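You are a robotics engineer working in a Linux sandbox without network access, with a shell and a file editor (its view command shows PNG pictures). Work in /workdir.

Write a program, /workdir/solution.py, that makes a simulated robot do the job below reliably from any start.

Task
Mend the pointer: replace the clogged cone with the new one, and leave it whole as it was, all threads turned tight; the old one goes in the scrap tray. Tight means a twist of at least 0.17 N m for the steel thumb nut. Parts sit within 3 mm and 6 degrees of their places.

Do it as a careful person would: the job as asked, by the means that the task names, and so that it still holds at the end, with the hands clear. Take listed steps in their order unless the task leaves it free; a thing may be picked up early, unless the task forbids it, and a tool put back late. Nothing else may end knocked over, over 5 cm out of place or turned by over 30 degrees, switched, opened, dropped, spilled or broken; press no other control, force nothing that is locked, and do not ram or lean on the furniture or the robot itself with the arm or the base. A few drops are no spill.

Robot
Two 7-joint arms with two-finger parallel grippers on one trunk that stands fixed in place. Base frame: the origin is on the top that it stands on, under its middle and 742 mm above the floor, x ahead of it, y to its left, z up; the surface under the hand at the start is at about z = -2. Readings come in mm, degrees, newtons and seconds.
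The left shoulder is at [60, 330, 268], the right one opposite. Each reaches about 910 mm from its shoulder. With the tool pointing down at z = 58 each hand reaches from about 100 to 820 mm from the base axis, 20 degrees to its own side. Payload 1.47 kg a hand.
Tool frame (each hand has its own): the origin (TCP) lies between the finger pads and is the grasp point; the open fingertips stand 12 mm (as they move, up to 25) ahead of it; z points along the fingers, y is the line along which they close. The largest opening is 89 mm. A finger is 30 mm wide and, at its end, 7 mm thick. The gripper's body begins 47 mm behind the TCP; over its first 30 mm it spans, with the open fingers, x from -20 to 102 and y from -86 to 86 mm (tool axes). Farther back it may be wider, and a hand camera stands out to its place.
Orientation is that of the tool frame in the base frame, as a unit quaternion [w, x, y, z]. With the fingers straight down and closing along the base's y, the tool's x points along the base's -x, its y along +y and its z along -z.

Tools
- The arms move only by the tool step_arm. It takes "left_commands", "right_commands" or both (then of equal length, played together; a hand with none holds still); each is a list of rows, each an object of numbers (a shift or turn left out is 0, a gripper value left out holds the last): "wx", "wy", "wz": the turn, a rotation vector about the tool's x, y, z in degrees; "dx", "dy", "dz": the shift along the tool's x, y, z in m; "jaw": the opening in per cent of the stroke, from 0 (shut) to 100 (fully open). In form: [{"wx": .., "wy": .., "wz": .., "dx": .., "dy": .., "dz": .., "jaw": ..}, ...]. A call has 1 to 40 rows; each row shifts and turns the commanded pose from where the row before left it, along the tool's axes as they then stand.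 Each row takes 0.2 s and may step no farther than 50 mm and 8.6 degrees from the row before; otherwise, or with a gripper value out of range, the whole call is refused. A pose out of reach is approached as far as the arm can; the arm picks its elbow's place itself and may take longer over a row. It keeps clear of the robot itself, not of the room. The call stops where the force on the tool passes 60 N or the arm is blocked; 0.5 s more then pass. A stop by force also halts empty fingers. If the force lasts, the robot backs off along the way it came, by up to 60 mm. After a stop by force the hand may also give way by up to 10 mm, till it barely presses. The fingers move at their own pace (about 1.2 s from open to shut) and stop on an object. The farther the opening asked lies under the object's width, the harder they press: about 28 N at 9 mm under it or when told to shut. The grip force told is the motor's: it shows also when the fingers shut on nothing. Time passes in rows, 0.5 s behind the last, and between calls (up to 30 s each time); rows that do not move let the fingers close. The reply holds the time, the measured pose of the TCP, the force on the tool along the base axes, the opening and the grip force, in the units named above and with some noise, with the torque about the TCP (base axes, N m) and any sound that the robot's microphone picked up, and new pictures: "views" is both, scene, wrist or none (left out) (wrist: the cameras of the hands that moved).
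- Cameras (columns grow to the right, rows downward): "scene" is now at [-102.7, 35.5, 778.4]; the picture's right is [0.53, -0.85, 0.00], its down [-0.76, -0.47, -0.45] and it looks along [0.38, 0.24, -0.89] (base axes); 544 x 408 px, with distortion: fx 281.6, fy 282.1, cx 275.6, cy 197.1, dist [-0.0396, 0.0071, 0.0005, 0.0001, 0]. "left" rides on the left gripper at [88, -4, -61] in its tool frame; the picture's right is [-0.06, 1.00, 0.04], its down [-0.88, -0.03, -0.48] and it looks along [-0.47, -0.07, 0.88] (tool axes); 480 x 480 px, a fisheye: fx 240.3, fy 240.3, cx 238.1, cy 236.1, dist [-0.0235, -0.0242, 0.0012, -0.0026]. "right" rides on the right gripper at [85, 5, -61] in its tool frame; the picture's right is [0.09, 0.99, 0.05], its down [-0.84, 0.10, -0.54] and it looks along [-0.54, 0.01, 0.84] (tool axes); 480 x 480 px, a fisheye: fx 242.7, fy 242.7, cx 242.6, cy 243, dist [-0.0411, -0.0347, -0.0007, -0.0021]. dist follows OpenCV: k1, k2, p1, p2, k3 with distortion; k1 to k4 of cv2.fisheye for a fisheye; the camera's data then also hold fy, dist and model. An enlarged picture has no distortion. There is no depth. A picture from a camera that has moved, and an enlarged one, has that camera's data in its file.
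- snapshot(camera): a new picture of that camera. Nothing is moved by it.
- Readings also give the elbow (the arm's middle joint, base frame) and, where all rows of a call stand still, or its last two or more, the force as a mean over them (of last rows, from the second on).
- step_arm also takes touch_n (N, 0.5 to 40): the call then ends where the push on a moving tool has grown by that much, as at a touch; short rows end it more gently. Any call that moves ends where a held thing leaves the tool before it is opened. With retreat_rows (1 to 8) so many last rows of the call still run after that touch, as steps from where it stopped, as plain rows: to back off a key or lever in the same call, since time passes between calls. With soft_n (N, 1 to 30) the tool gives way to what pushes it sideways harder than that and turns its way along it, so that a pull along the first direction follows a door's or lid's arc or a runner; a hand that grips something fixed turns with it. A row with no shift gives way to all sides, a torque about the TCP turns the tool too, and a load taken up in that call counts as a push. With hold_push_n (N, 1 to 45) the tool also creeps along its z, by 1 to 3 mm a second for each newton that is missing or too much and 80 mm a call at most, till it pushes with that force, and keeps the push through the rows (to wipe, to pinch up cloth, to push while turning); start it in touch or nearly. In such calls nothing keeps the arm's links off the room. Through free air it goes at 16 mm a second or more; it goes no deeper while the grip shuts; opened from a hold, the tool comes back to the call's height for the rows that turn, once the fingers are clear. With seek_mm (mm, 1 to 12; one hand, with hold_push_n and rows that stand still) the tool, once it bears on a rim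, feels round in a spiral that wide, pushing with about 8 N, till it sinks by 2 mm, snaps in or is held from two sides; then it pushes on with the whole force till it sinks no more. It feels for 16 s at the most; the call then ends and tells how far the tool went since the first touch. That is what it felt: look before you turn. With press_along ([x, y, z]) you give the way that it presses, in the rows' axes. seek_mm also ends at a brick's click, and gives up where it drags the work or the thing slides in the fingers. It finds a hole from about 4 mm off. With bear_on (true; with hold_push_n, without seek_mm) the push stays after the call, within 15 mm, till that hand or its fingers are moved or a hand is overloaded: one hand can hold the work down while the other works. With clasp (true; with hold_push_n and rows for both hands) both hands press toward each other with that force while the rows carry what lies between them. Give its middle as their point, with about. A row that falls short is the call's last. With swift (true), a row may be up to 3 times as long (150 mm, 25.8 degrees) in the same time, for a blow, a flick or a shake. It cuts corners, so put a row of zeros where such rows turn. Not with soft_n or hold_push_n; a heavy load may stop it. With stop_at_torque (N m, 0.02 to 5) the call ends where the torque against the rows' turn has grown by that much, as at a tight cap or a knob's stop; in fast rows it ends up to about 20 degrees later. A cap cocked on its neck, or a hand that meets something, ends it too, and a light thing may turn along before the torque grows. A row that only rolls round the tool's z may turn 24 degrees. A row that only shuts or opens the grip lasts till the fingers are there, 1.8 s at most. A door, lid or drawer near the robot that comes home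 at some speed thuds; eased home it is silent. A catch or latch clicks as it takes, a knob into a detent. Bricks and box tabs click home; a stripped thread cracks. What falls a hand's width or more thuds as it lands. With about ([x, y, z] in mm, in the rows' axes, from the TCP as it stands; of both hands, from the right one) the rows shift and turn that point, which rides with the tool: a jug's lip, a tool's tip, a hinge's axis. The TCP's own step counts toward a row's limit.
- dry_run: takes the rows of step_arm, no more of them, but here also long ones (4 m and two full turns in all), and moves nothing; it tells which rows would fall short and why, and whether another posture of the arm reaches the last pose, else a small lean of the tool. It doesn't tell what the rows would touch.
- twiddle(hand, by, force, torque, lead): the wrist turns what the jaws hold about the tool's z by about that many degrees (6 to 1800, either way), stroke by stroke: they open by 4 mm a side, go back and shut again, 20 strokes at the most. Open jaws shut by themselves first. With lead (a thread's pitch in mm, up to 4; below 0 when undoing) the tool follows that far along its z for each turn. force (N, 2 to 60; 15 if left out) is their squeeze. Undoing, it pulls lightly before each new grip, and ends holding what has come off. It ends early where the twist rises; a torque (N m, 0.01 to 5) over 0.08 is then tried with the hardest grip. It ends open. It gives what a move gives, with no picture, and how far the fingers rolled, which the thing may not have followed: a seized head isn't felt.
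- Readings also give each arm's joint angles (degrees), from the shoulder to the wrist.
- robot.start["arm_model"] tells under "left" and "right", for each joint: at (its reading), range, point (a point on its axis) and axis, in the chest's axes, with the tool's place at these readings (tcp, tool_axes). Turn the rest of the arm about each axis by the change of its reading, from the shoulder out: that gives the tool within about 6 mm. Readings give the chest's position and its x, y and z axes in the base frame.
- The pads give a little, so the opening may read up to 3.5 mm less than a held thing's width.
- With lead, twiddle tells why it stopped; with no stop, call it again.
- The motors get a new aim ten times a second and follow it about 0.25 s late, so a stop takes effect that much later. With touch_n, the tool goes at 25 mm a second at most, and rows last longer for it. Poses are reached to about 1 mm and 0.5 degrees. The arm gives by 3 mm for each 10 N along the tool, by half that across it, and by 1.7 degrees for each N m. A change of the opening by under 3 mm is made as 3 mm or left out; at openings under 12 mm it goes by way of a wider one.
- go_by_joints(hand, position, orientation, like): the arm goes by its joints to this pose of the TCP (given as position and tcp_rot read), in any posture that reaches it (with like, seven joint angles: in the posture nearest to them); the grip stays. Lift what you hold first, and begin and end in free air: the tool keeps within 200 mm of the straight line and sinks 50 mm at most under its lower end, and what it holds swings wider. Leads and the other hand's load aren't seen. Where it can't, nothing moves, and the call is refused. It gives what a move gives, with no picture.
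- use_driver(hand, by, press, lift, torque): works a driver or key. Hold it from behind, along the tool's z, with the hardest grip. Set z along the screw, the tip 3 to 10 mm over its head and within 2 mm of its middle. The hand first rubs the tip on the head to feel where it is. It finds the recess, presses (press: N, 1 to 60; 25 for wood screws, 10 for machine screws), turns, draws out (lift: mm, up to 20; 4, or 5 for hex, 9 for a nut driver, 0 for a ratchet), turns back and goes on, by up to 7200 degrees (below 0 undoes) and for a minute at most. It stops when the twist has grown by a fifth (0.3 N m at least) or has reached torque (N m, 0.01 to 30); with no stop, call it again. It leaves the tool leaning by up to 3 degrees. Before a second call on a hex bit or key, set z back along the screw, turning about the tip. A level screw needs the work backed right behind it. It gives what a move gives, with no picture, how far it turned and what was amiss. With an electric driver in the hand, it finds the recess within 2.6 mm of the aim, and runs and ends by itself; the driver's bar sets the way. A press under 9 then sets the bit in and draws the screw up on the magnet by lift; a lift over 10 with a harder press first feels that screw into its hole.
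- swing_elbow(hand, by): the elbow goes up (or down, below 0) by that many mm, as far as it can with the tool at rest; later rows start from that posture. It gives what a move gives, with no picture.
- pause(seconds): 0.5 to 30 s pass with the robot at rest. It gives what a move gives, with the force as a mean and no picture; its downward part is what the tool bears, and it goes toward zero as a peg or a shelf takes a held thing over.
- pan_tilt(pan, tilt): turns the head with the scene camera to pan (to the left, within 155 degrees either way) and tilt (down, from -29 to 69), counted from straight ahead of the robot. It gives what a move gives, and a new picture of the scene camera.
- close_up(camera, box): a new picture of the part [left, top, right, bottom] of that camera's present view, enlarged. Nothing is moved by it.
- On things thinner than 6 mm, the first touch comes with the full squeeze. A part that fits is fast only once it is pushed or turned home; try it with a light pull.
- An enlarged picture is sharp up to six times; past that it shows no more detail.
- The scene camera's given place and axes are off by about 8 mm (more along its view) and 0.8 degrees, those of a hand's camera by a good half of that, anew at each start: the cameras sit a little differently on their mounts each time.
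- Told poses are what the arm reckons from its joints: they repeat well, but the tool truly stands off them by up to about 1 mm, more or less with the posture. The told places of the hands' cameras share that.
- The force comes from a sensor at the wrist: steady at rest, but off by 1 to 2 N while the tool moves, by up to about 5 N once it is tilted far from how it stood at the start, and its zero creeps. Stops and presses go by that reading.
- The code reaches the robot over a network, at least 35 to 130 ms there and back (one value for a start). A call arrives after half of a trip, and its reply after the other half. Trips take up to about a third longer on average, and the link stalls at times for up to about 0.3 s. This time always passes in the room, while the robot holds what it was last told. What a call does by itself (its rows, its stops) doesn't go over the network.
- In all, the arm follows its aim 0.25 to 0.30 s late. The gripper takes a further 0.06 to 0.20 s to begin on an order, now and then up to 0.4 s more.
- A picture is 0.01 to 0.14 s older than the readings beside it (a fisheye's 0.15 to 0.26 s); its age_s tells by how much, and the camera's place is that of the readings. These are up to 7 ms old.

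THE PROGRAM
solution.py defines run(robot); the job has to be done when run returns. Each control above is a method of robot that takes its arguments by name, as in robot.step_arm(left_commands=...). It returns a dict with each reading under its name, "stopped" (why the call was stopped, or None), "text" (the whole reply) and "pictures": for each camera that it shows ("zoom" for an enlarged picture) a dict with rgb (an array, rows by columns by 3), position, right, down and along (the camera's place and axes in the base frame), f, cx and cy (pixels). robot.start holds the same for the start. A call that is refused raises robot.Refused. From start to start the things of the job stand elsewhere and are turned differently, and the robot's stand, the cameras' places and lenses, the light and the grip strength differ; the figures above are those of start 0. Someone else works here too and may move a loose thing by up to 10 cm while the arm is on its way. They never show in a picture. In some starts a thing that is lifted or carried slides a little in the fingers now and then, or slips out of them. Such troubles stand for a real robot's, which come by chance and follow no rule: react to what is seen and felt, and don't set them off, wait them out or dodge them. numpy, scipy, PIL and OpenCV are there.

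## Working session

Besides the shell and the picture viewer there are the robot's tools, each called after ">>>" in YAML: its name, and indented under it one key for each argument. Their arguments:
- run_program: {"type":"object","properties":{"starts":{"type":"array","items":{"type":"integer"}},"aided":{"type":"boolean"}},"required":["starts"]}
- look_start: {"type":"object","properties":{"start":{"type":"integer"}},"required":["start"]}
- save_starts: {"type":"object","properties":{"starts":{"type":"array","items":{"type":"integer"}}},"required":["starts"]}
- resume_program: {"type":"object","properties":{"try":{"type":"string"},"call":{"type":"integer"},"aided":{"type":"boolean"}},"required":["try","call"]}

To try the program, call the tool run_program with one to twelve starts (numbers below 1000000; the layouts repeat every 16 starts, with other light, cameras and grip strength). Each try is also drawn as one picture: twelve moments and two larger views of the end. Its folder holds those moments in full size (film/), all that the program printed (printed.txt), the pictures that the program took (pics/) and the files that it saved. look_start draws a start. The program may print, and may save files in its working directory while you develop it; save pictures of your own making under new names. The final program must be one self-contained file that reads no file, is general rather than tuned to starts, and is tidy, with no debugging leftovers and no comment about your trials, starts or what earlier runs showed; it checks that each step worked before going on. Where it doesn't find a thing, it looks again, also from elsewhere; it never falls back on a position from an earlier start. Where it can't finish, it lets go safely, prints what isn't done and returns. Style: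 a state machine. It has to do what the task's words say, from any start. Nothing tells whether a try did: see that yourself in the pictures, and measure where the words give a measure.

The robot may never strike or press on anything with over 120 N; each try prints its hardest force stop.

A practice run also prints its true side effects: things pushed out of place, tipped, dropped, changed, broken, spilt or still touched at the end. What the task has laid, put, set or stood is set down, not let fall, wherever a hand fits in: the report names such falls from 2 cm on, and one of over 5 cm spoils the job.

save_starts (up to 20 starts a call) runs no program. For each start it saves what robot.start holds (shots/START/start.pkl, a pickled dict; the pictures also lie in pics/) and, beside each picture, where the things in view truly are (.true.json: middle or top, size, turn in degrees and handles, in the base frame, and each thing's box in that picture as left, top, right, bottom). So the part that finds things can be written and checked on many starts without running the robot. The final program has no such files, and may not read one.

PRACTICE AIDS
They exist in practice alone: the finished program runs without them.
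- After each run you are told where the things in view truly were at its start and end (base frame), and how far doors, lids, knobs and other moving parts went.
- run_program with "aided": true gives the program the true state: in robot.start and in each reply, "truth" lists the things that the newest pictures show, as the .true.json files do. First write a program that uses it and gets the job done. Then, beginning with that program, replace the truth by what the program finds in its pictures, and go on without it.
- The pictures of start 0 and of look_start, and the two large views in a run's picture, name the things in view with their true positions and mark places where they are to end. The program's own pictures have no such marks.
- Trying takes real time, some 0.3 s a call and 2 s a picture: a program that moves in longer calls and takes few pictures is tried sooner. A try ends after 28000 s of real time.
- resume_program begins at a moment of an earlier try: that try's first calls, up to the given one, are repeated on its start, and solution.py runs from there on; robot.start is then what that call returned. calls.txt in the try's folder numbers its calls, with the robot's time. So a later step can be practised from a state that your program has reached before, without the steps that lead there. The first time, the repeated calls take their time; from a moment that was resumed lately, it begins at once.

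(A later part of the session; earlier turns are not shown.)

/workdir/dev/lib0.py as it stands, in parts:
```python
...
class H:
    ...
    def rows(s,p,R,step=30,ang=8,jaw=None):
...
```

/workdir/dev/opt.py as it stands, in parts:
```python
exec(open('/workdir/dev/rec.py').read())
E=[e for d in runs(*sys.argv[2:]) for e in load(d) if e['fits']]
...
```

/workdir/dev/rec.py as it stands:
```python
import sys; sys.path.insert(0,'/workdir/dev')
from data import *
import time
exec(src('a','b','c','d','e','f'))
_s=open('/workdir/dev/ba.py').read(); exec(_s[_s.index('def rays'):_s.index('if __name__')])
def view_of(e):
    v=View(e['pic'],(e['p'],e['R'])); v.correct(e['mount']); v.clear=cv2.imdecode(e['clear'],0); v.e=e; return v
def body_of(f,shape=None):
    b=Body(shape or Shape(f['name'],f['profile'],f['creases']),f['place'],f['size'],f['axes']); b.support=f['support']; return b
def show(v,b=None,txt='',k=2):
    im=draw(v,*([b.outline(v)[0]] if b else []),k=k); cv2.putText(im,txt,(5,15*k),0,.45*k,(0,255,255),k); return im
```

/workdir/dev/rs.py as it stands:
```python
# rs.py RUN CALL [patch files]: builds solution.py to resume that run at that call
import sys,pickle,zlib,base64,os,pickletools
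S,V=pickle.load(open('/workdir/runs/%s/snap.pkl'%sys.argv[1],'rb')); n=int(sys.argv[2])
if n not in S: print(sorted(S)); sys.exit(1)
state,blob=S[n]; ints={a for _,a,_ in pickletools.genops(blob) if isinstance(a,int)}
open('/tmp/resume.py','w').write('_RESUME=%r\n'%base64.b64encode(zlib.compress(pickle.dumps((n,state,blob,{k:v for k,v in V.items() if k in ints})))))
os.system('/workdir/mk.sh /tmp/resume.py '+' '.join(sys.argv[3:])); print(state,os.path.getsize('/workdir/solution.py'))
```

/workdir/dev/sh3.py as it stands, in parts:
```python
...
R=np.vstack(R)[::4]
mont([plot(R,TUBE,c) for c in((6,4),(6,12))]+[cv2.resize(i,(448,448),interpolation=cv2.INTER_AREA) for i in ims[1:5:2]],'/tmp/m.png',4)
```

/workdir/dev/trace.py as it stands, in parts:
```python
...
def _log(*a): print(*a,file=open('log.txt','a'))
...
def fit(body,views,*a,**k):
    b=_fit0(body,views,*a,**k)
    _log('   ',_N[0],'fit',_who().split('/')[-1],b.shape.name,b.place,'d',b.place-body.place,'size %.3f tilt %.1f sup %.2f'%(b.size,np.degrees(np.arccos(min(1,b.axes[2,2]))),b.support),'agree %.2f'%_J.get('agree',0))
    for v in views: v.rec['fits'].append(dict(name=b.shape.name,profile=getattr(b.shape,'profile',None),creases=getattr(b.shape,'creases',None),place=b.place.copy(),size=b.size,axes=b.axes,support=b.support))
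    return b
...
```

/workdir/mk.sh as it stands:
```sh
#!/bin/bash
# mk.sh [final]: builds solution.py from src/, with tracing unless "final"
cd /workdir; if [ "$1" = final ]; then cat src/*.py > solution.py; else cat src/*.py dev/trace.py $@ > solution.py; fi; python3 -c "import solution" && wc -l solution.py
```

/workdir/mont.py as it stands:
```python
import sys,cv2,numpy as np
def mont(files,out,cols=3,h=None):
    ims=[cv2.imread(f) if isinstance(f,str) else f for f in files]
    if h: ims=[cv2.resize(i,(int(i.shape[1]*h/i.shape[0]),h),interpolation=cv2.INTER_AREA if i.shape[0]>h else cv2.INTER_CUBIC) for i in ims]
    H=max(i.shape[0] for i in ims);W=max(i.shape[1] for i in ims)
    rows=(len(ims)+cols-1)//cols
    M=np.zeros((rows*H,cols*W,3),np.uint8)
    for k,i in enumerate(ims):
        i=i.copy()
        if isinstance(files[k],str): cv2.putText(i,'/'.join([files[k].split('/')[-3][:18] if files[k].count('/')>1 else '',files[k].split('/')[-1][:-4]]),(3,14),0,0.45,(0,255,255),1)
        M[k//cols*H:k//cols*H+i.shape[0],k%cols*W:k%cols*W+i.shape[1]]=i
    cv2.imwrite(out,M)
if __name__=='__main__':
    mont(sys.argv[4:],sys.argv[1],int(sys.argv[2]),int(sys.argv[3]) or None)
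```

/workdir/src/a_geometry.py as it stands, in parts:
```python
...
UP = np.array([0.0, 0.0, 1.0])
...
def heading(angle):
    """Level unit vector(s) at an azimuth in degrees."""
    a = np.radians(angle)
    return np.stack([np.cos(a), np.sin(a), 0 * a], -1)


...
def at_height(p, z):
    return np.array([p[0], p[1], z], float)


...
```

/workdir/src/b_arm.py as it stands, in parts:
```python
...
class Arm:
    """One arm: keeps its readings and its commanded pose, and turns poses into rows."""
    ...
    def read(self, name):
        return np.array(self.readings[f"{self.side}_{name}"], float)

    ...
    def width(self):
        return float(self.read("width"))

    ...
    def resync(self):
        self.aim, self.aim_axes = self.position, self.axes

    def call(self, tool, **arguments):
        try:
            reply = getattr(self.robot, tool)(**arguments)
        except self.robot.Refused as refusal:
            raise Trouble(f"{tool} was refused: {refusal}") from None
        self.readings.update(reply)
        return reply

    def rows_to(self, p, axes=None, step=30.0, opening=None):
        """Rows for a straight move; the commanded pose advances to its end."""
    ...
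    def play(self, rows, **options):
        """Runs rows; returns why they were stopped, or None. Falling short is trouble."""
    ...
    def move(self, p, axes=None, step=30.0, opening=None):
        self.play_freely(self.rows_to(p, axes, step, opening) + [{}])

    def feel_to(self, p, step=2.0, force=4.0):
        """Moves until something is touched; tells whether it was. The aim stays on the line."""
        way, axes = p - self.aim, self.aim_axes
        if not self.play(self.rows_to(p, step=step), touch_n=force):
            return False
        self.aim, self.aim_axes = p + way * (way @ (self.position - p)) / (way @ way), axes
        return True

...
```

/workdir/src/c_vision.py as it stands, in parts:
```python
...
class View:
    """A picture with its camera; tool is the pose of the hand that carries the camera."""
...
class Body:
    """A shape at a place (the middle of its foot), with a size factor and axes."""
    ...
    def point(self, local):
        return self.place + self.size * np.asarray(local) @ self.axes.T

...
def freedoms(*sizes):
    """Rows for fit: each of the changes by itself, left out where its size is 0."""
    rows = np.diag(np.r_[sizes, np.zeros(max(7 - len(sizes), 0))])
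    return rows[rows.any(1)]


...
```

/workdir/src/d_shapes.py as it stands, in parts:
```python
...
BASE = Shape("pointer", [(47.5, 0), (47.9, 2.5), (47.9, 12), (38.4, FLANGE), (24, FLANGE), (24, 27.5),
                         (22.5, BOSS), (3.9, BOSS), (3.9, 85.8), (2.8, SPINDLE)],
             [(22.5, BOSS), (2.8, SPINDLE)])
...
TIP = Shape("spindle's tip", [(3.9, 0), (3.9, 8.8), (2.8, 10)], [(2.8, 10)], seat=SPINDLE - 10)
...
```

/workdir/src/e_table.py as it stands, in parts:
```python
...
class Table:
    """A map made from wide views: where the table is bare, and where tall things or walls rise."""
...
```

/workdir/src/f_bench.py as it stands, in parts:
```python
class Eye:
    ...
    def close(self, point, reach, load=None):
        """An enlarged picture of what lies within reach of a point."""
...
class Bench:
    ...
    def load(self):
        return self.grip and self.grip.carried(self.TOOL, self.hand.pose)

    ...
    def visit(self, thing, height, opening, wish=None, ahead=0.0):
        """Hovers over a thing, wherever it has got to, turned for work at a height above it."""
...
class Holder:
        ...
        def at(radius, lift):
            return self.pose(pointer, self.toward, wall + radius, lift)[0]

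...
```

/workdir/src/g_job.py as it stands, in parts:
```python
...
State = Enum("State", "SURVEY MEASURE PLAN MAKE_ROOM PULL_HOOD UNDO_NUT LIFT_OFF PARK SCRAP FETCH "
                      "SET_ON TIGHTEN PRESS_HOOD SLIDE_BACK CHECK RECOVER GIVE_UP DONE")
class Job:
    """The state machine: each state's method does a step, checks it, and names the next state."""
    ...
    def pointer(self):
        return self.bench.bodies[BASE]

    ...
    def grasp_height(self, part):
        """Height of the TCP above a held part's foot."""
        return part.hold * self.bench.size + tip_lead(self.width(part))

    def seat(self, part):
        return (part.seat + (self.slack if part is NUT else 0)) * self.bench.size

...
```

```bash
cd /workdir && grep " r " runs/026_start8/log.txt | sed -E 's/ +/ /g' | cut -c1-330; grep -h "apply" runs/025_start0/log.txt runs/025_start2/log.txt| sed -E 's/ +/ /g' | cut -c1-150; python3 -c "
import pickle
m=pickle.load(open('shots/0/start.pkl','rb'))['arm_model']['right']
for k in ('at','range','point','axis'): print(k,m[k])"
```

```text
2 t3 r move [455.8 -78.9 379.9] y-0.2 F [-0.7 -0.1 0.1] T0.00 w88.8 J [ 27 -1 4 93 0 87 -147] 
3 t4 r rest/take_posture [ 355.7 -278.4 339.9] y-50.2 F [-0.2 0.1 0.3] T0.00 w88.8 J [ 11 -34 -1 129 0 85 -119] 
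6 t16 r [208.7 197. 266.6] y-42.0 F [-0.2 0.1 0.2] T-0.01 w0.0 J [ 0 -22 75 131 7 20 -63] right hand out of reach, approached as far as the arm can: row 18 (row 18: the arm would meet the other arm; short by 27.0 mm and 2.0 degrees)
7 t21 r withdraw [ 355. -279.2 339.7] y-50.1 F [-0.7 -0.1 0.3] T0.01 w0.0 J [ 39 -37 -20 129 -12 87 -106] 
8 t25 r [209.7 201.3 267.1] y-42.5 F [0. 0.2 0.1] T0.00 w0.0 J [ 36 -5 40 128 -35 24 -31] right hand out of reach, approached as far as the arm can: row 18 (row 18: the arm would meet the other arm; short by 23.0 mm and 2.0 degrees)
9 t30 r withdraw [ 356.8 -278.2 341.9] y-49.9 F [-0.5 -0.4 -0.1] T0.00 w0.0 J [ 43 -38 -23 128 -14 87 -104] 
10 t34 r [210. 221.7 267.6] y-41.8 F [ 0.3 -0.2 -0.1] T0.04 w0.0 J [ 47 0 30 123 -38 27 -30] right hand out of reach, approached as far as the arm can: row 18 (row 18: the arm would meet the other arm; short by 7.0 mm and 1.0 degrees)
11 t35 r withdraw [210.3 220.6 267.7] y-41.8 F [ 0.4 -0.3 -0.1] T0.06 w0.0 J [ 47 0 30 123 -38 27 -30] right hand out of reach, approached as far as the arm can: row 1 (row 1: the arm would meet the other arm; short by 17.0 mm and 0.0 degrees)
36 t59 r pull_hood/hold_base/apply [218.1 197.6 259.9] y-40.5 F [ 1. -0.3 1.3] T0.11 w0.0 J [ -3 -25 79 136 10 9 -65] 
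37 t62 r pull_hood/hold_base/apply/move [243.1 228. 75.3] y-40.5 F [ 1.3 -0.6 1.4] T0.15 w0.0 J [-57 -38 133 132 5 -17 -53] 
38 t64 r pull_hood/hold_base/apply/feel_to [250.6 236.8 43.6] y-40.5 F [ 1.1 -0.3 1.5] T0.11 w0.0 J [-63 -43 138 129 4 -20 -50] 
39 t67 r pull_hood/hold_base/apply [254.8 242. 43.6] y-40.5 F [ 1. -0.5 1.2] T0.14 w0.0 J [-64 -44 138 127 3 -19 -50] 
40 t69 r pull_hood/hold_base/apply/feel_to [254.7 242.2 39.9] y-40.5 F [ 1. -0.4 2.2] T0.12 w0.0 J [-64 -44 138 127 3 -20 -50] TOUCH
41 t72 r pull_hood/hold_base/apply [254.3 241.6 39.2] y-40.7 F [ 1.9 -5.2 34.6] T0.12 w0.0 J [-62 -47 137 128 5 -22 -49] 
34 t48 r pull_hood/hold_base/apply [318.1 165.7 254.2] y-27.9 F [ 1.3 -0.4 1.6] T0.14 w0.0 J [ 31 -4 33 138 15 0 -102] 
35 t51 r pull_hood/hold_base/apply/move [335.4 200.5 68.6] y-27.7 F [ 1.2 -0.3 1.8] T0.13 w0.0 J [ 90 36 -37 128 -34 -32 -46] 
36 t53 r pull_hood/hold_base/apply/feel_to [341.7 210.1 37.8] y-27.7 F [ 1. -0.2 1.5] T0.10 w0.0 J [ 88 43 -35 125 -31 -34 -46] 
37 t56 r pull_hood/hold_base/apply [344.5 216.1 38.7] y-27.8 F [ 1.2 -0.6 1.5] T0.14 w0.0 J [ 87 43 -34 123 -32 -33 -46] 
38 t58 r pull_hood/hold_base/apply/feel_to [344.6 216.1 33.7] y-27.6 F [ 1.3 -0.6 2.4] T0.14 w0.0 J [ 87 44 -34 123 -31 -34 -46] TOUCH
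39 t62 r pull_hood/hold_base/apply [344.1 215.2 32.8] y-27.6 F [-1.2 -4.8 35.9] T0.12 w0.0 J [ 89 47 -36 124 -27 -39 -48] 
at [36.85, 12.75, 5.92, 94.87, -1.38, 72.44, -136.91]
range [[-175.0, 175.0], [-116.0, 118.0], [-175.0, 175.0], [-3.0, 181.0], [-175.0, 175.0], [-95.0, 178.0], [-175.0, 175.0]]
point [[60.0, -330.0, 0.0], [60.0, -330.0, 0.0], [111.7, -291.2, 285.8], [149.2, -256.4, 274.3], [406.2, -18.9, 244.9], [406.2, -18.9, 244.9], [461.8, 33.0, 147.9]]
axis [[0.0, 0.0, 1.0], [-0.5997, 0.8002, 0.0], [0.1766, 0.1323, 0.9754], [-0.6771, 0.7356, 0.0228], [0.6969, 0.6507, -0.3015], [-0.6826, 0.7308, -0.0002], [0.0003, 0.0, -1.0]]
```

View /workdir/runs/025_start5/film.png

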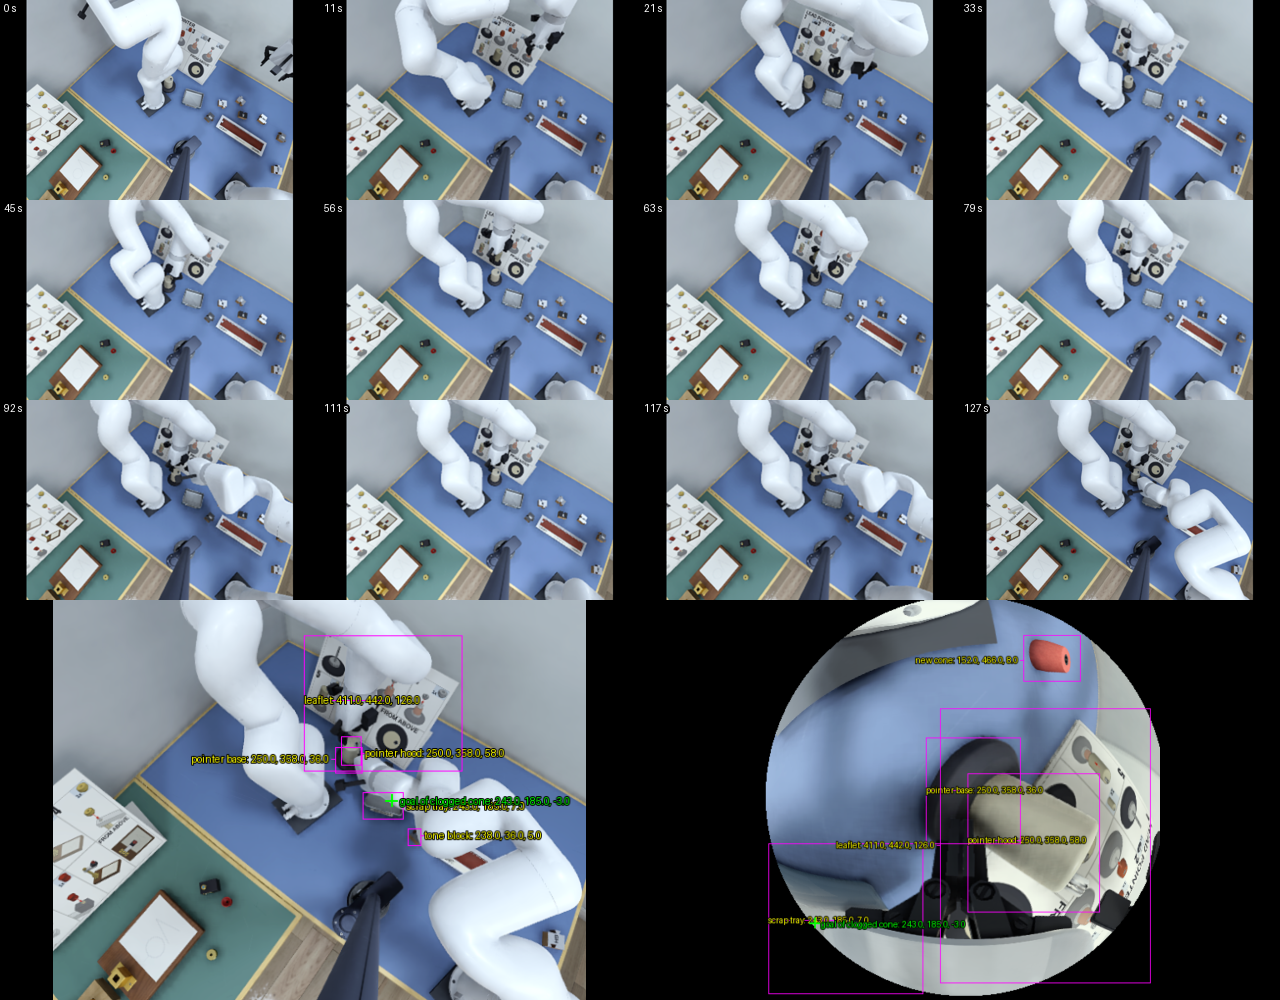

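```bash
cd /workdir && cat > /tmp/t2.py <<'E'
def set_on(self):
    bench, hand, part = self.bench, self.hand, self.bench.grip.shape
    for mode,off in (('seek',0),('seek',1.5),('seek',2.5),('push',0),('push',1),('push',-1),('soft',1),('soft',-1)):
        bench.visit(BASE, self.seat(part) + self.grasp_height(part), self.width(part) + 14, None, 30)
        guide = Body(TIP, self.pointer.point(TIP.seat * UP), bench.size)
        guide = fit(guide, [self.eye.close(guide.middle, 20, bench.load)], freedoms(0.5, 0.5),(1, 0.5, 0.3))
        start = guide.top + 3 * UP - hand.aim_axes @ bench.grip.place+off*heading(30)
        _log('##',mode,off,start)
        hand.move(start,step=15)
        if mode=='seek':
            r=hand.call('step_arm',left_commands=[{}]*10,hold_push_n=8,seek_mm=4); hand.resync()
            _log('##',[l for l in r['text'].split('\n') if not l.startswith(('left_','right_','chest','head','t:'))])
        elif mode=='push': hand.feel_to(hand.aim-14*UP,1.2,12)
        else:
            hand.play(hand.rows_to(hand.aim-14*UP,step=1.2),touch_n=12,soft_n=1.5); hand.resync()
        hand.feel_to(at_height(hand.aim,start[2]-66),3,10)
        hand.resync(); hand.move(at_height(hand.aim,start[2]),step=8)
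    return State.DONE
Job.set_on=set_on
E
python3 dev/rs.py 025_start2 139 /tmp/t2.py
```

```text
1491 solution.py
plan 2219112
```

>>> resume_program:
  try: "025_start2"
  call: 139
  aided: true

```text
start 2: the program ran to its end; ended at 413 s after 56 calls; force stops 0; side effects: lp cone is still touched; picture: runs/027_start2/film.png
truly, at the start (base frame, mm): new cone middle [439.0, 402.0, 7.0], turned 175.0 degrees; pointer hood middle [367.0, 259.0, 59.0], turned -117.0 degrees; scrap tray top [406.0, 104.0, -5.0], turned -117.0 degrees; tone block middle [417.0, -28.0, 2.0], turned -99.0 degrees; scrap tray middle [406.0, 104.0, 4.0], turned -117.0 degrees; leaflet middle [642.0, 166.0, 122.0], turned -107.0 degrees; tone block middle [294.0, -17.0, 2.0], turned -58.0 degrees; tone block middle [457.0, -148.0, 2.0], turned -50.0 degrees; pointer base middle [367.0, 259.0, 36.0], turned -117.0 degrees; tone block middle [337.0, -286.0, 2.0], turned 149.0 degrees; tone scale frame middle [252.0, -238.0, -1.0], turned -103.0 degrees
truly, at the end (base frame, mm): new cone middle [360.0, 259.0, 103.0], turned 144.0 degrees; clamp collar middle [280.0, 171.0, -2.0], turned -155.0 degrees; steel thumb nut middle [490.0, 260.0, -1.0], turned -173.0 degrees; pointer hood middle [320.0, 371.0, 37.0], turned -115.0 degrees; clogged cone middle [409.0, 106.0, 10.0], turned -137.0 degrees; scrap tray top [406.0, 104.0, -5.0], turned -117.0 degrees; pointer base middle [361.0, 259.0, 36.0], turned -118.0 degrees; scrap tray middle [406.0, 104.0, 4.0], turned -117.0 degrees; leaflet middle [642.0, 166.0, 122.0], turned -107.0 degrees; tone block middle [294.0, -17.0, 2.0], turned -58.0 degrees; tone block middle [417.0, -28.0, 2.0], turned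 -99.0 degrees; tone block middle [337.0, -286.0, 2.0], turned 149.0 degrees; tone scale frame middle [252.0, -238.0, -1.0], turned -103.0 degrees; tone block middle [348.0, -423.0, 2.0], turned -72.0 degrees; tone block middle [457.0, -148.0, 2.0], turned -50.0 degrees; tone block middle [229.0, -488.0, 2.0], turned -83.0 degrees
```

```bash
cd /workdir && d=$(ls -t runs | head -1); echo $d; grep -E "##|fit set_on|l set_on(/feel_to)? " runs/$d/log.txt | sed -E 's/ J \[[^]]*\]//; s/ +/ /g; s/size.*//' | cut -c1-420
```

```text
027_start2
 142 fit set_on spindle's tip [367.49 259.82 70.23] d [0.06 0.19 0. ] 
## seek 0 [367.58 260.39 111.94]
144 t293 l set_on [367.6 260.5 49. ] y-112.4 F [-0.2 0. 0. ] T0.00 w37.2 stopped in row 10 (left hand): it sank and bears again, or is held from two sides; the commanded pose is now the measured one
## ["left joints allow a turn about the tool's z of: [260.0, -100.0]", 'the left tool went since the first touch: [-0.2, -0.3, -0.4]', 'stopped in row 10 (left hand): it sank and bears again, or is held from two sides; the commanded pose is now the measured one']
145 t294 l set_on/feel_to [368.4 260.3 49. ] y-112.4 F [-1. 0. 5.1] T0.01 w37.2 
 149 fit set_on spindle's tip [367.89 259.53 70.23] d [-0.12 0.04 0. ] 
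## seek 1.5 [369.29 260.85 111.94]
151 t322 l set_on [361.5 260.2 45.6] y-111.8 F [-1.6 -1.6 13.5] T0.00 w36.4 
## ["left joints allow a turn about the tool's z of: [260.0, -100.0]", 'the left tool went since the first touch: [-6.7, -0.5, -3.3]']
152 t323 l set_on/feel_to [361.5 260. 45.6] y-111.8 F [-0.2 0.1 1. ] T0.02 w36.4 TOUCH
 156 fit set_on spindle's tip [361.48 259.56 70.23] d [0.07 0.03 0. ] 
## seek 2.5 [363.75 261.38 111.94]
158 t337 l set_on [361.8 260.5 45.5] y-112.7 F [-0.6 0.3 0.5] T0.01 w36.4 stopped in row 10 (left hand): it sank and bears again, or is held from two sides; the commanded pose is now the measured one
## ["left joints allow a turn about the tool's z of: [260.0, -100.0]", 'the left tool went since the first touch: [-1.4, -2.4, -60.3]', 'stopped in row 10 (left hand): it sank and bears again, or is held from two sides; the commanded pose is now the measured one']
159 t338 l set_on/feel_to [361.9 260.5 45.5] y-112.7 F [-0.3 0.2 0.3] T0.00 w36.4 
 163 fit set_on spindle's tip [361.29 259.28 70.23] d [-0.64 -0.12 0. ] 
## push 0 [361.39 259.85 111.94]
165 t348 l set_on/feel_to [361.8 260.3 97.6] y-113.2 F [-0.2 0.3 -0.4] T0.00 w36.4 
166 t352 l set_on/feel_to [361.9 260.2 45.6] y-113.2 F [-0.4 0. -0.2] T-0.01 w36.4 
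 170 fit set_on spindle's tip [361.66 259.54 70.23] d [-0.09 0.09 0. ] 
## push 1 [362.62 260.61 111.94]
172 t363 l set_on/feel_to [362.2 260.4 97.8] y-113.1 F [-0.2 -0.1 -0.5] T0.00 w36.4 
173 t367 l set_on/feel_to [362.2 260.4 46. ] y-113.1 F [-0.3 -0.5 0. ] T0.01 w36.4 
 177 fit set_on spindle's tip [361.81 259.77 70.23] d [-0.07 0.1 0. ] 
## push -1 [361.04 259.84 111.94]
179 t377 l set_on/feel_to [361.4 260. 97.3] y-113.1 F [-0.2 -0.3 -0.3] T0.01 w36.4 
180 t382 l set_on/feel_to [361.5 260.3 45.4] y-113.1 F [-0.1 -0.1 1. ] T-0.01 w36.4 
 184 fit set_on spindle's tip [361.72 259.91 70.23] d [-0.1 0.11 0. ] 
## soft 1 [362.69 260.98 111.94]
186 t392 l set_on [361.9 260.5 96.7] y-113.6 F [-0.2 0. -0.3] T0.00 w36.4 
187 t396 l set_on/feel_to [362. 260.6 46.3] y-113.6 F [-0.4 -0.2 -0.1] T0.01 w36.4 
 191 fit set_on spindle's tip [361.85 259.54 70.23] d [-0.11 -0.04 0. ] 
## soft -1 [361.08 259.6 111.94]
193 t406 l set_on [361.2 260. 97.4] y-113.1 F [-0.2 0.1 -0.3] T0.00 w36.4 
194 t410 l set_on/feel_to [361.2 259.8 45.5] y-113.1 F [-0.5 0.2 0.6] T0.00 w36.4 
```

```bash
cd /workdir && sed -i 's/for r,be in((195,8).*/for r,be in():/' /tmp/t1.py && ./mk.sh /tmp/t1.py
```

```text
1511 solution.py
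```

>>> run_program:
  starts: [8]
  aided: true

```text
start 8: the program ran to its end; ended at 102 s after 55 calls; force stops 0; side effects: none; picture: runs/028_start8/film.png
truly, at the start (base frame, mm): new cone middle [165.0, 199.0, 7.0], turned -40.0 degrees; pointer hood middle [260.0, 38.0, 56.0], turned -106.0 degrees; scrap tray top [214.0, -116.0, -4.0], turned -118.0 degrees; leaflet middle [504.0, -16.0, 131.0], turned -93.0 degrees; tone block middle [292.0, -208.0, 3.0], turned -81.0 degrees; pointer base middle [260.0, 38.0, 34.0], turned -106.0 degrees; scrap tray middle [214.0, -116.0, 6.0], turned -118.0 degrees; tone block middle [393.0, -336.0, 3.0], turned 21.0 degrees; tone block middle [218.0, -241.0, 3.0], turned -122.0 degrees
truly, at the end (base frame, mm): new cone middle [165.0, 199.0, 7.0], turned -40.0 degrees; pointer hood middle [260.0, 38.0, 56.0], turned -106.0 degrees; scrap tray top [214.0, -116.0, -4.0], turned -118.0 degrees; pointer base middle [260.0, 38.0, 34.0], turned -106.0 degrees; tone block middle [393.0, -336.0, 3.0], turned 21.0 degrees; tone block middle [292.0, -208.0, 3.0], turned -81.0 degrees; tone block middle [218.0, -241.0, 3.0], turned -122.0 degrees; tone block middle [307.0, -447.0, 3.0], turned 155.0 degrees; leaflet middle [504.0, -16.0, 131.0], turned -93.0 degrees; scrap tray middle [214.0, -116.0, 6.0], turned -118.0 degrees; tone scale frame middle [199.0, -459.0, -1.0], turned -103.0 degrees
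```

```bash
cd /workdir && sed -E 's/ +/ /g' runs/028_start8/t.txt | cut -c1-150
```

```text
P>B ok [-55 38 134 123 153 -86 -46]
B 193 -48 -50 [-71 29 136 150 155 -55 -14] every row is in reach
B 193 -48 -170 [ -56 39 128 152 145 -60 -120] every row is in reach
B 150 -105 -135 [ -41 31 158 156 165 -53 -111] every row is in reach
B 323 -61 -100 [ -6 19 79 123 156 -54 -74] every row is in reach
B 471 -70 -100 [ 34 47 61 86 137 -72 -68] every row is in reach
B 353 -55 -50 [ 7 17 56 116 162 -54 -32] every row is in reach
B 353 -55 -170 [ -8 36 85 119 138 -63 -127] every row is in reach
B 335 -3 -100 [-55 18 69 120 159 -54 -78] every row is in reach
B 231 -12 -60 [-108 19 131 142 161 -51 -36] every row is in reach
B 195 8 -100 [-122 31 133 150 152 -56 -60] every row is in reach
B 200 30 -100 [-142 31 131 149 151 -56 -59] every row is in reach
B 164 55 -110 the left hand cannot reach its aim [-171 30 143 152 158 -54 -73]
B 290 50 -100 the left hand was stopped: stopped in row 5 (left hand): the arm was blocked (hand on something outside); the commanded pose is now the 
B survey 50 the left hand was stopped: stopped in row 2 (left hand): the arm was blocked (hand on something outside); the commanded pose is now the me
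B survey 12 [-121 12 120 106 169 -80 -76]
B survey -22 [-105 8 133 106 174 -79 -82]
B survey -56 [-84 7 144 106 175 -79 -84]
B survey -80 [-57 7 142 106 175 -79 -84]
B>A ok [ 64 -19 -13 120 175 -78 -82]
A 164 55 -110 [ 15 -43 -44 157 146 -61 -57] every row is in reach
A 260 44 -100 [ 40 -23 -68 137 152 -54 -66] every row is in reach
A 259 -34 -100 [ 91 -9 -51 136 170 -49 -87] every row is in reach
A 350 -20 -100 [ 143 -23 -109 117 153 -57 -72] every row is in reach
A 233 -45 -100 [117 -25 -57 143 153 -54 -65] every row is in reach
A survey 50 the left hand was stopped: stopped in row 19 (left hand): the arm was blocked; the commanded pose is now the measured one [ 47 -42 -51 125
A survey 12 [ 80 -28 -65 108 154 -85 -57]
A survey -22 [104 -18 -64 107 162 -81 -68]
A survey -56 [119 -10 -54 106 171 -79 -79]
A survey -80 [127 -7 -42 106 174 -79 -83]
A>B ok [-55 38 134 123 153 -86 -47]
```

```bash
cd /workdir && cat dev/data.py | head -30; cat > /tmp/w.py <<'E'
exec(open('/workdir/dev/rec.py').read())
import glob
ims=[]
for r in sorted(glob.glob('/workdir/runs/01[78]_start*'),key=lambda s:int(s.split('start')[1])%16):
    k=int(r.split('start')[1])%16
    if k<len(ims): continue
    D=load(r.split('/')[-1]) if 0 else load(r)
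    V=[View(e['pic'],(e['p'],e['R'])) for e in D if e['pic'].get('model')=='fisheye' and e.get('cam')=='left' and e['p'][2]>300][:4]
    T=Table(V,-5); foot=np.array([60,330,0.])
    print(k,len(V),[int(T.at(T.to_wall,foot+300*heading(b))) for b in (90,70,50,30,10)])
    im=np.uint8(np.dstack([T.room>0,T.to_wall>0,T.to_tall>0])*200)[::-1,::-1].copy()
    c=lambda p:(int(299-(p[1]+450)/5),int(229-(p[0]+250)/5))
    cv2.circle(im,c(foot),60,(255,0,0),1); cv2.circle(im,c(foot),2,(255,0,0),-1); cv2.putText(im,str(k),(3,15),0,.5,(255,255,0))
    ims.append(im)
while len(ims)%4: ims.append(0*ims[0])
cv2.imwrite('/tmp/m.png',np.vstack([np.hstack(ims[i:i+4]) for i in range(0,len(ims),4)]))
E
python3 /tmp/w.py
```

```text
import pickle,glob,cv2,re,sys,numpy as np
sys.path.insert(0,'/workdir')
from mont import mont
def load(d):
    D=pickle.load(open(d+'/data.pkl','rb'))
    for e in D:
        if 'pic' in e: e['pic']['rgb']=cv2.imdecode(e['pic']['rgb'],1)
    return D
def runs(*pre): return sorted([d for p in pre for d in glob.glob(f'/workdir/runs/{p}_start*')],key=lambda d:(d.split('/')[-1][:3],int(d.split('start')[-1])))
def bgr(e,txt=None):
    im=np.ascontiguousarray(e['pic']['rgb'][...,::-1])
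    if txt: cv2.putText(im,txt,(5,25),0,0.9,(0,255,255),2)
    return im
def src(*names):
    import builtins
    return ''.join(open(f).read() for n in names for f in glob.glob(f'/workdir/src/{n}_*.py'))
def truth(D):
    T={}
    for e in D:
        for t in e.get('truth') or []:
            if 'centre' in t: T.setdefault(t['name'],t)
    return T
def draw(view,*outlines,k=2):
    im=cv2.resize(np.ascontiguousarray(view.picture['rgb'][...,::-1]),None,fx=k,fy=k,interpolation=cv2.INTER_CUBIC)
    for pts,col in zip(outlines,((0,0,255),(0,255,0),(255,0,255))):
        for u,s in zip(view.project(pts),view.sees(pts)):
            cv2.circle(im,tuple(int(v) for v in np.clip((u*k+(k-1)/2)*8,-1e5,1e5)),10,col if s else (255,255,0),-1,cv2.LINE_AA,3)
    return im
np.set_printoptions(precision=2,suppress=True,linewidth=200)
0 3 [25, 102, 197, 302, 325]
1 3 [242, 285, 319, 275, 265]
2 3 [-50, 48, 152, 251, 334]
3 3 [31, 129, 184, 254, 347]
4 2 [-18, 53, 142, 240, 344]
5 3 [211, 254, 276, 231, 220]
6 2 [-31, 42, 130, 227, 331]
7 2 [-50, 8, 80, 160, 257]
8 3 [-67, -21, 25, 95, 187]
9 3 [65, 164, 268, 360, 336]
10 3 [215, 317, 375, 355, 324]
11 2 [-46, 8, 86, 181, 221]
12 2 [5, 65, 143, 236, 319]
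13 2 [-38, 28, 108, 203, 307]
14 3 [-35, 62, 166, 266, 345]
15 2 [5, 69, 155, 254, 350]
```

View /tmp/m.png

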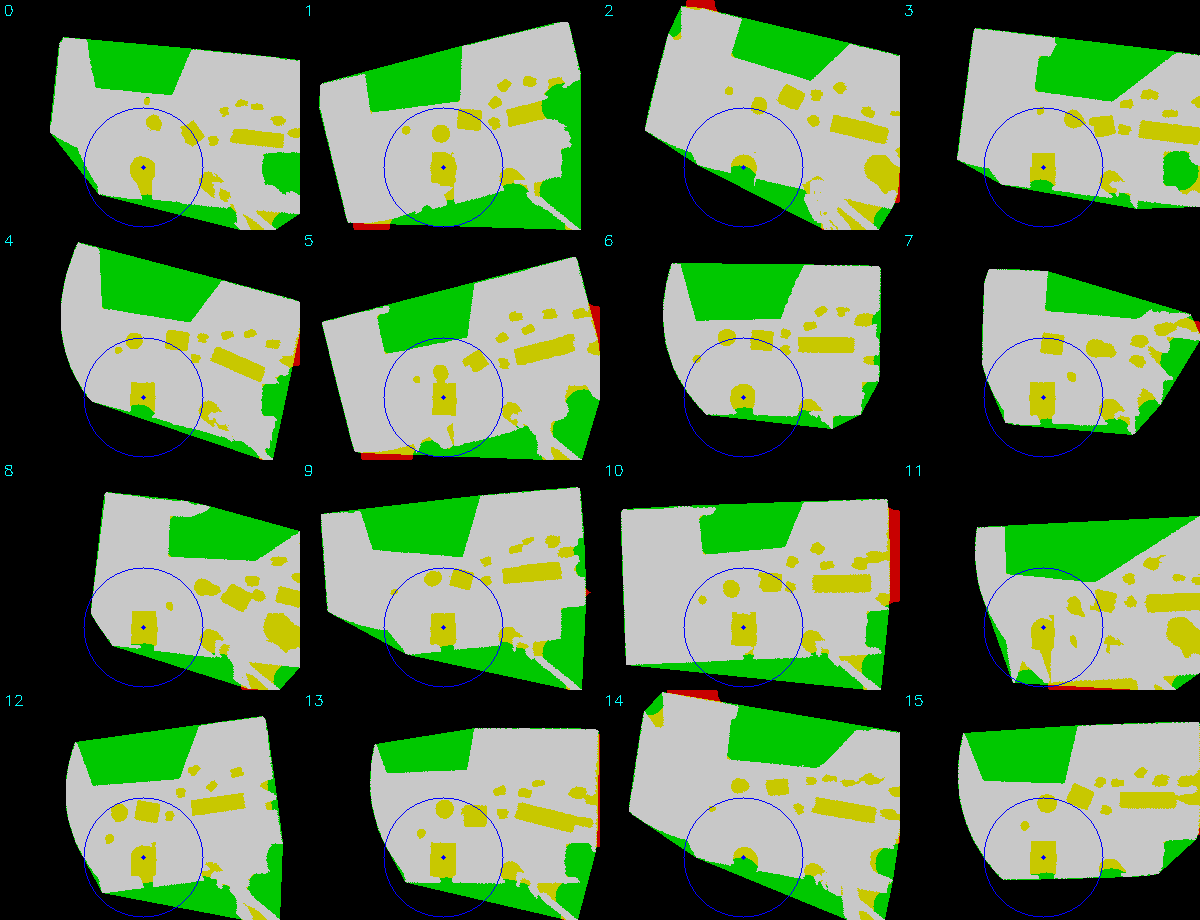

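```bash
cd /workdir && dev/l 025_start0 "^12[3-7] " 10; cat > /tmp/t2.py <<'E'
_pf=Arm.play_freely
def pf(self,rows):
    _log('##',[ (round(r.get('dx',0)*1000),round(r.get('dy',0)*1000),round(r.get('dz',0)*1000)) for r in rows])
    _pf(self,rows[:5])
    for r in rows[5:9]: _pf(self,[r])
    raise Exception('end')
Arm.play_freely=pf
E
python3 dev/rs.py 025_start0 127 /tmp/t2.py
```

```text
123 t269 l straddle/move [285.6 279.7 120.6] y-112.4 F [-0.2 0.1 0.3] T0.00 w54.0 
124 t272 l straddle/feel_to [285.2 279.4 55.1] y-112.4 F [-0.3 0.1 0.3] T-0.01 w54.0 
125 t274 l shut_on/set_jaws [285.4 279.6 55.2] y-112.6 F [0.2 0.1 0.3] T-0.01 w36.4 
 TRUE clogged cone [285.0, 279.0, 42.0] -78.0 0 [27.0, 57.0]
 126 fit clasp clogged cone [284.8 279. 27.02] d [-0.51 -0.37 0. ] size 0.994 tilt 0.0 sup 0.86 agree 0.71
127 t278 l lift_off/feel_to [285.9 279.3 112. ] y-112.6 F [-0.1 0.1 0. ] T-0.01 w33.2 
 TRUE clogged cone [286.0, 279.0, 85.0] -78.0 0 [69.0, 100.0]
== plan 127
== scrap 127
128 t282 l travel/carry [227.3 95.3 66.3] y-150.7 F [-0.2 0. 0. ] T0.00 w32.8 
1479 solution.py
plan 1991313
```

>>> resume_program:
  try: "025_start0"
  call: 127
  aided: true

```text
start 0: the program ran to its end; ended at 283 s after 5 calls; force stops 0; side effects: lp worn is still touched; picture: runs/029_start0/film.png
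truly, at the start (base frame, mm): new cone middle [395.0, 312.0, 13.0], turned -89.0 degrees; pointer hood middle [286.0, 278.0, 64.0], turned -79.0 degrees; scrap tray top [244.0, 101.0, 2.0], turned -144.0 degrees; leaflet middle [533.0, 368.0, 122.0], turned -96.0 degrees; tone block middle [346.0, -69.0, 8.0], turned -69.0 degrees; tone block middle [387.0, -159.0, 8.0], turned 0.0 degrees; scrap tray middle [244.0, 101.0, 11.0], turned -144.0 degrees; tone block middle [202.0, -23.0, 8.0], turned -79.0 degrees; tone block middle [368.0, -241.0, 8.0], turned 175.0 degrees; pointer base middle [286.0, 278.0, 41.0], turned -79.0 degrees; tone scale frame middle [218.0, -230.0, 5.0], turned -96.0 degrees
truly, at the end (base frame, mm): new cone middle [395.0, 312.0, 13.0], turned -89.0 degrees; clamp collar middle [340.0, 460.0, 5.0], turned -39.0 degrees; steel thumb nut middle [360.0, 380.0, 6.0], turned 165.0 degrees; pointer hood middle [240.0, 390.0, 43.0], turned -75.0 degrees; clogged cone middle [267.0, 219.0, 39.0], turned -91.0 degrees; scrap tray top [244.0, 101.0, 2.0], turned -144.0 degrees; pointer base middle [286.0, 279.0, 41.0], turned -80.0 degrees; scrap tray middle [244.0, 101.0, 11.0], turned -144.0 degrees; tone block middle [202.0, -23.0, 8.0], turned -79.0 degrees; leaflet middle [533.0, 368.0, 122.0], turned -96.0 degrees; tone block middle [346.0, -69.0, 8.0], turned -69.0 degrees; tone block middle [368.0, -241.0, 8.0], turned 175.0 degrees; tone block middle [303.0, -341.0, 8.0], turned -57.0 degrees; tone block middle [387.0, -159.0, 8.0], turned 0.0 degrees; tone scale frame middle [218.0, -230.0, 5.0], turned -96.0 degrees; tone block middle [240.0, -431.0, 8.0], turned -154.0 degrees
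CRASH ~~~~~^^^^^^^^^^^^^
  File "solution.py", line 1478, in pf
    raise Exception('end')
Exception: end
```

```bash
cd /workdir && d=$(ls -t runs | head -1); echo $d; dev/l $d "##" 24 200
```

```text
029_start0
## [(0, 0, -14), (0, 0, 0), (0, 0, 0), (-16, 2, 0), (-16, 2, 0), (-16, 3, 0), (-5, 1, 20), (-5, 2, 20), (-5, 2, 20), (-15, 5, 0), (-15, 6, 0), (-14, 7, 0), (-14, 8, 0), (-14, 9, 0), (-13, 9, 0), (-13,
128 t280 l carry/pf [276.2 248.2 126.2] y-120.0 F [ 0. 0. -0.1] T-0.02 w33.2 
 TRUE new cone [395.0, 312.0, 13.0] -89.0 0 [-2.0, 29.0]
 TRUE pointer hood [240.0, 390.0, 43.0] -75.0 0 [-2.0, 88.0]
 TRUE pointer base [286.0, 279.0, 41.0] -80.0 0 [-2.0, 85.0]
 TRUE scrap tray [244.0, 101.0, 11.0] -144.0 0 [-2.0, 25.0]
 TRUE leaflet [533.0, 368.0, 122.0] -96.0 0 [-2.0, 245.0]
129 t280 l carry/pf [270.8 233.5 126.9] y-123.5 F [-0.2 -0.2 -0.1] T0.00 w33.2 
130 t281 l carry/pf [269.5 228.7 106.5] y-124.7 F [-0.4 0.5 -0.1] T0.00 w33.2 
131 t282 l carry/pf [268.2 223.2 86.6] y-125.9 F [-0.1 0.1 0. ] T0.00 w33.2 
132 t283 l carry/pf [266. 217.7 66.8] y-127.0 F [-0.3 -0.6 0. ] T-0.01 w33.2 
Traceback (most recent call last):
 File "solution.py", line 1467, in run
 try: job.run()
 ~~~~~~~^^
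 File "solution.py", line 982, in run
 state = getattr(self, state.name.lower())()
 File "solution.py", line 1456, in _g
 try: return f(self)
 ~^^^^^^
 File "solution.py", line 1257, in scrap
 tray = bench.visit(TRAY, 32, self.width(OLD) + 14, ahead=20)
 File "solution.py", line 855, in visit
 self.travel(body.place, yaw, opening, ahead)
```

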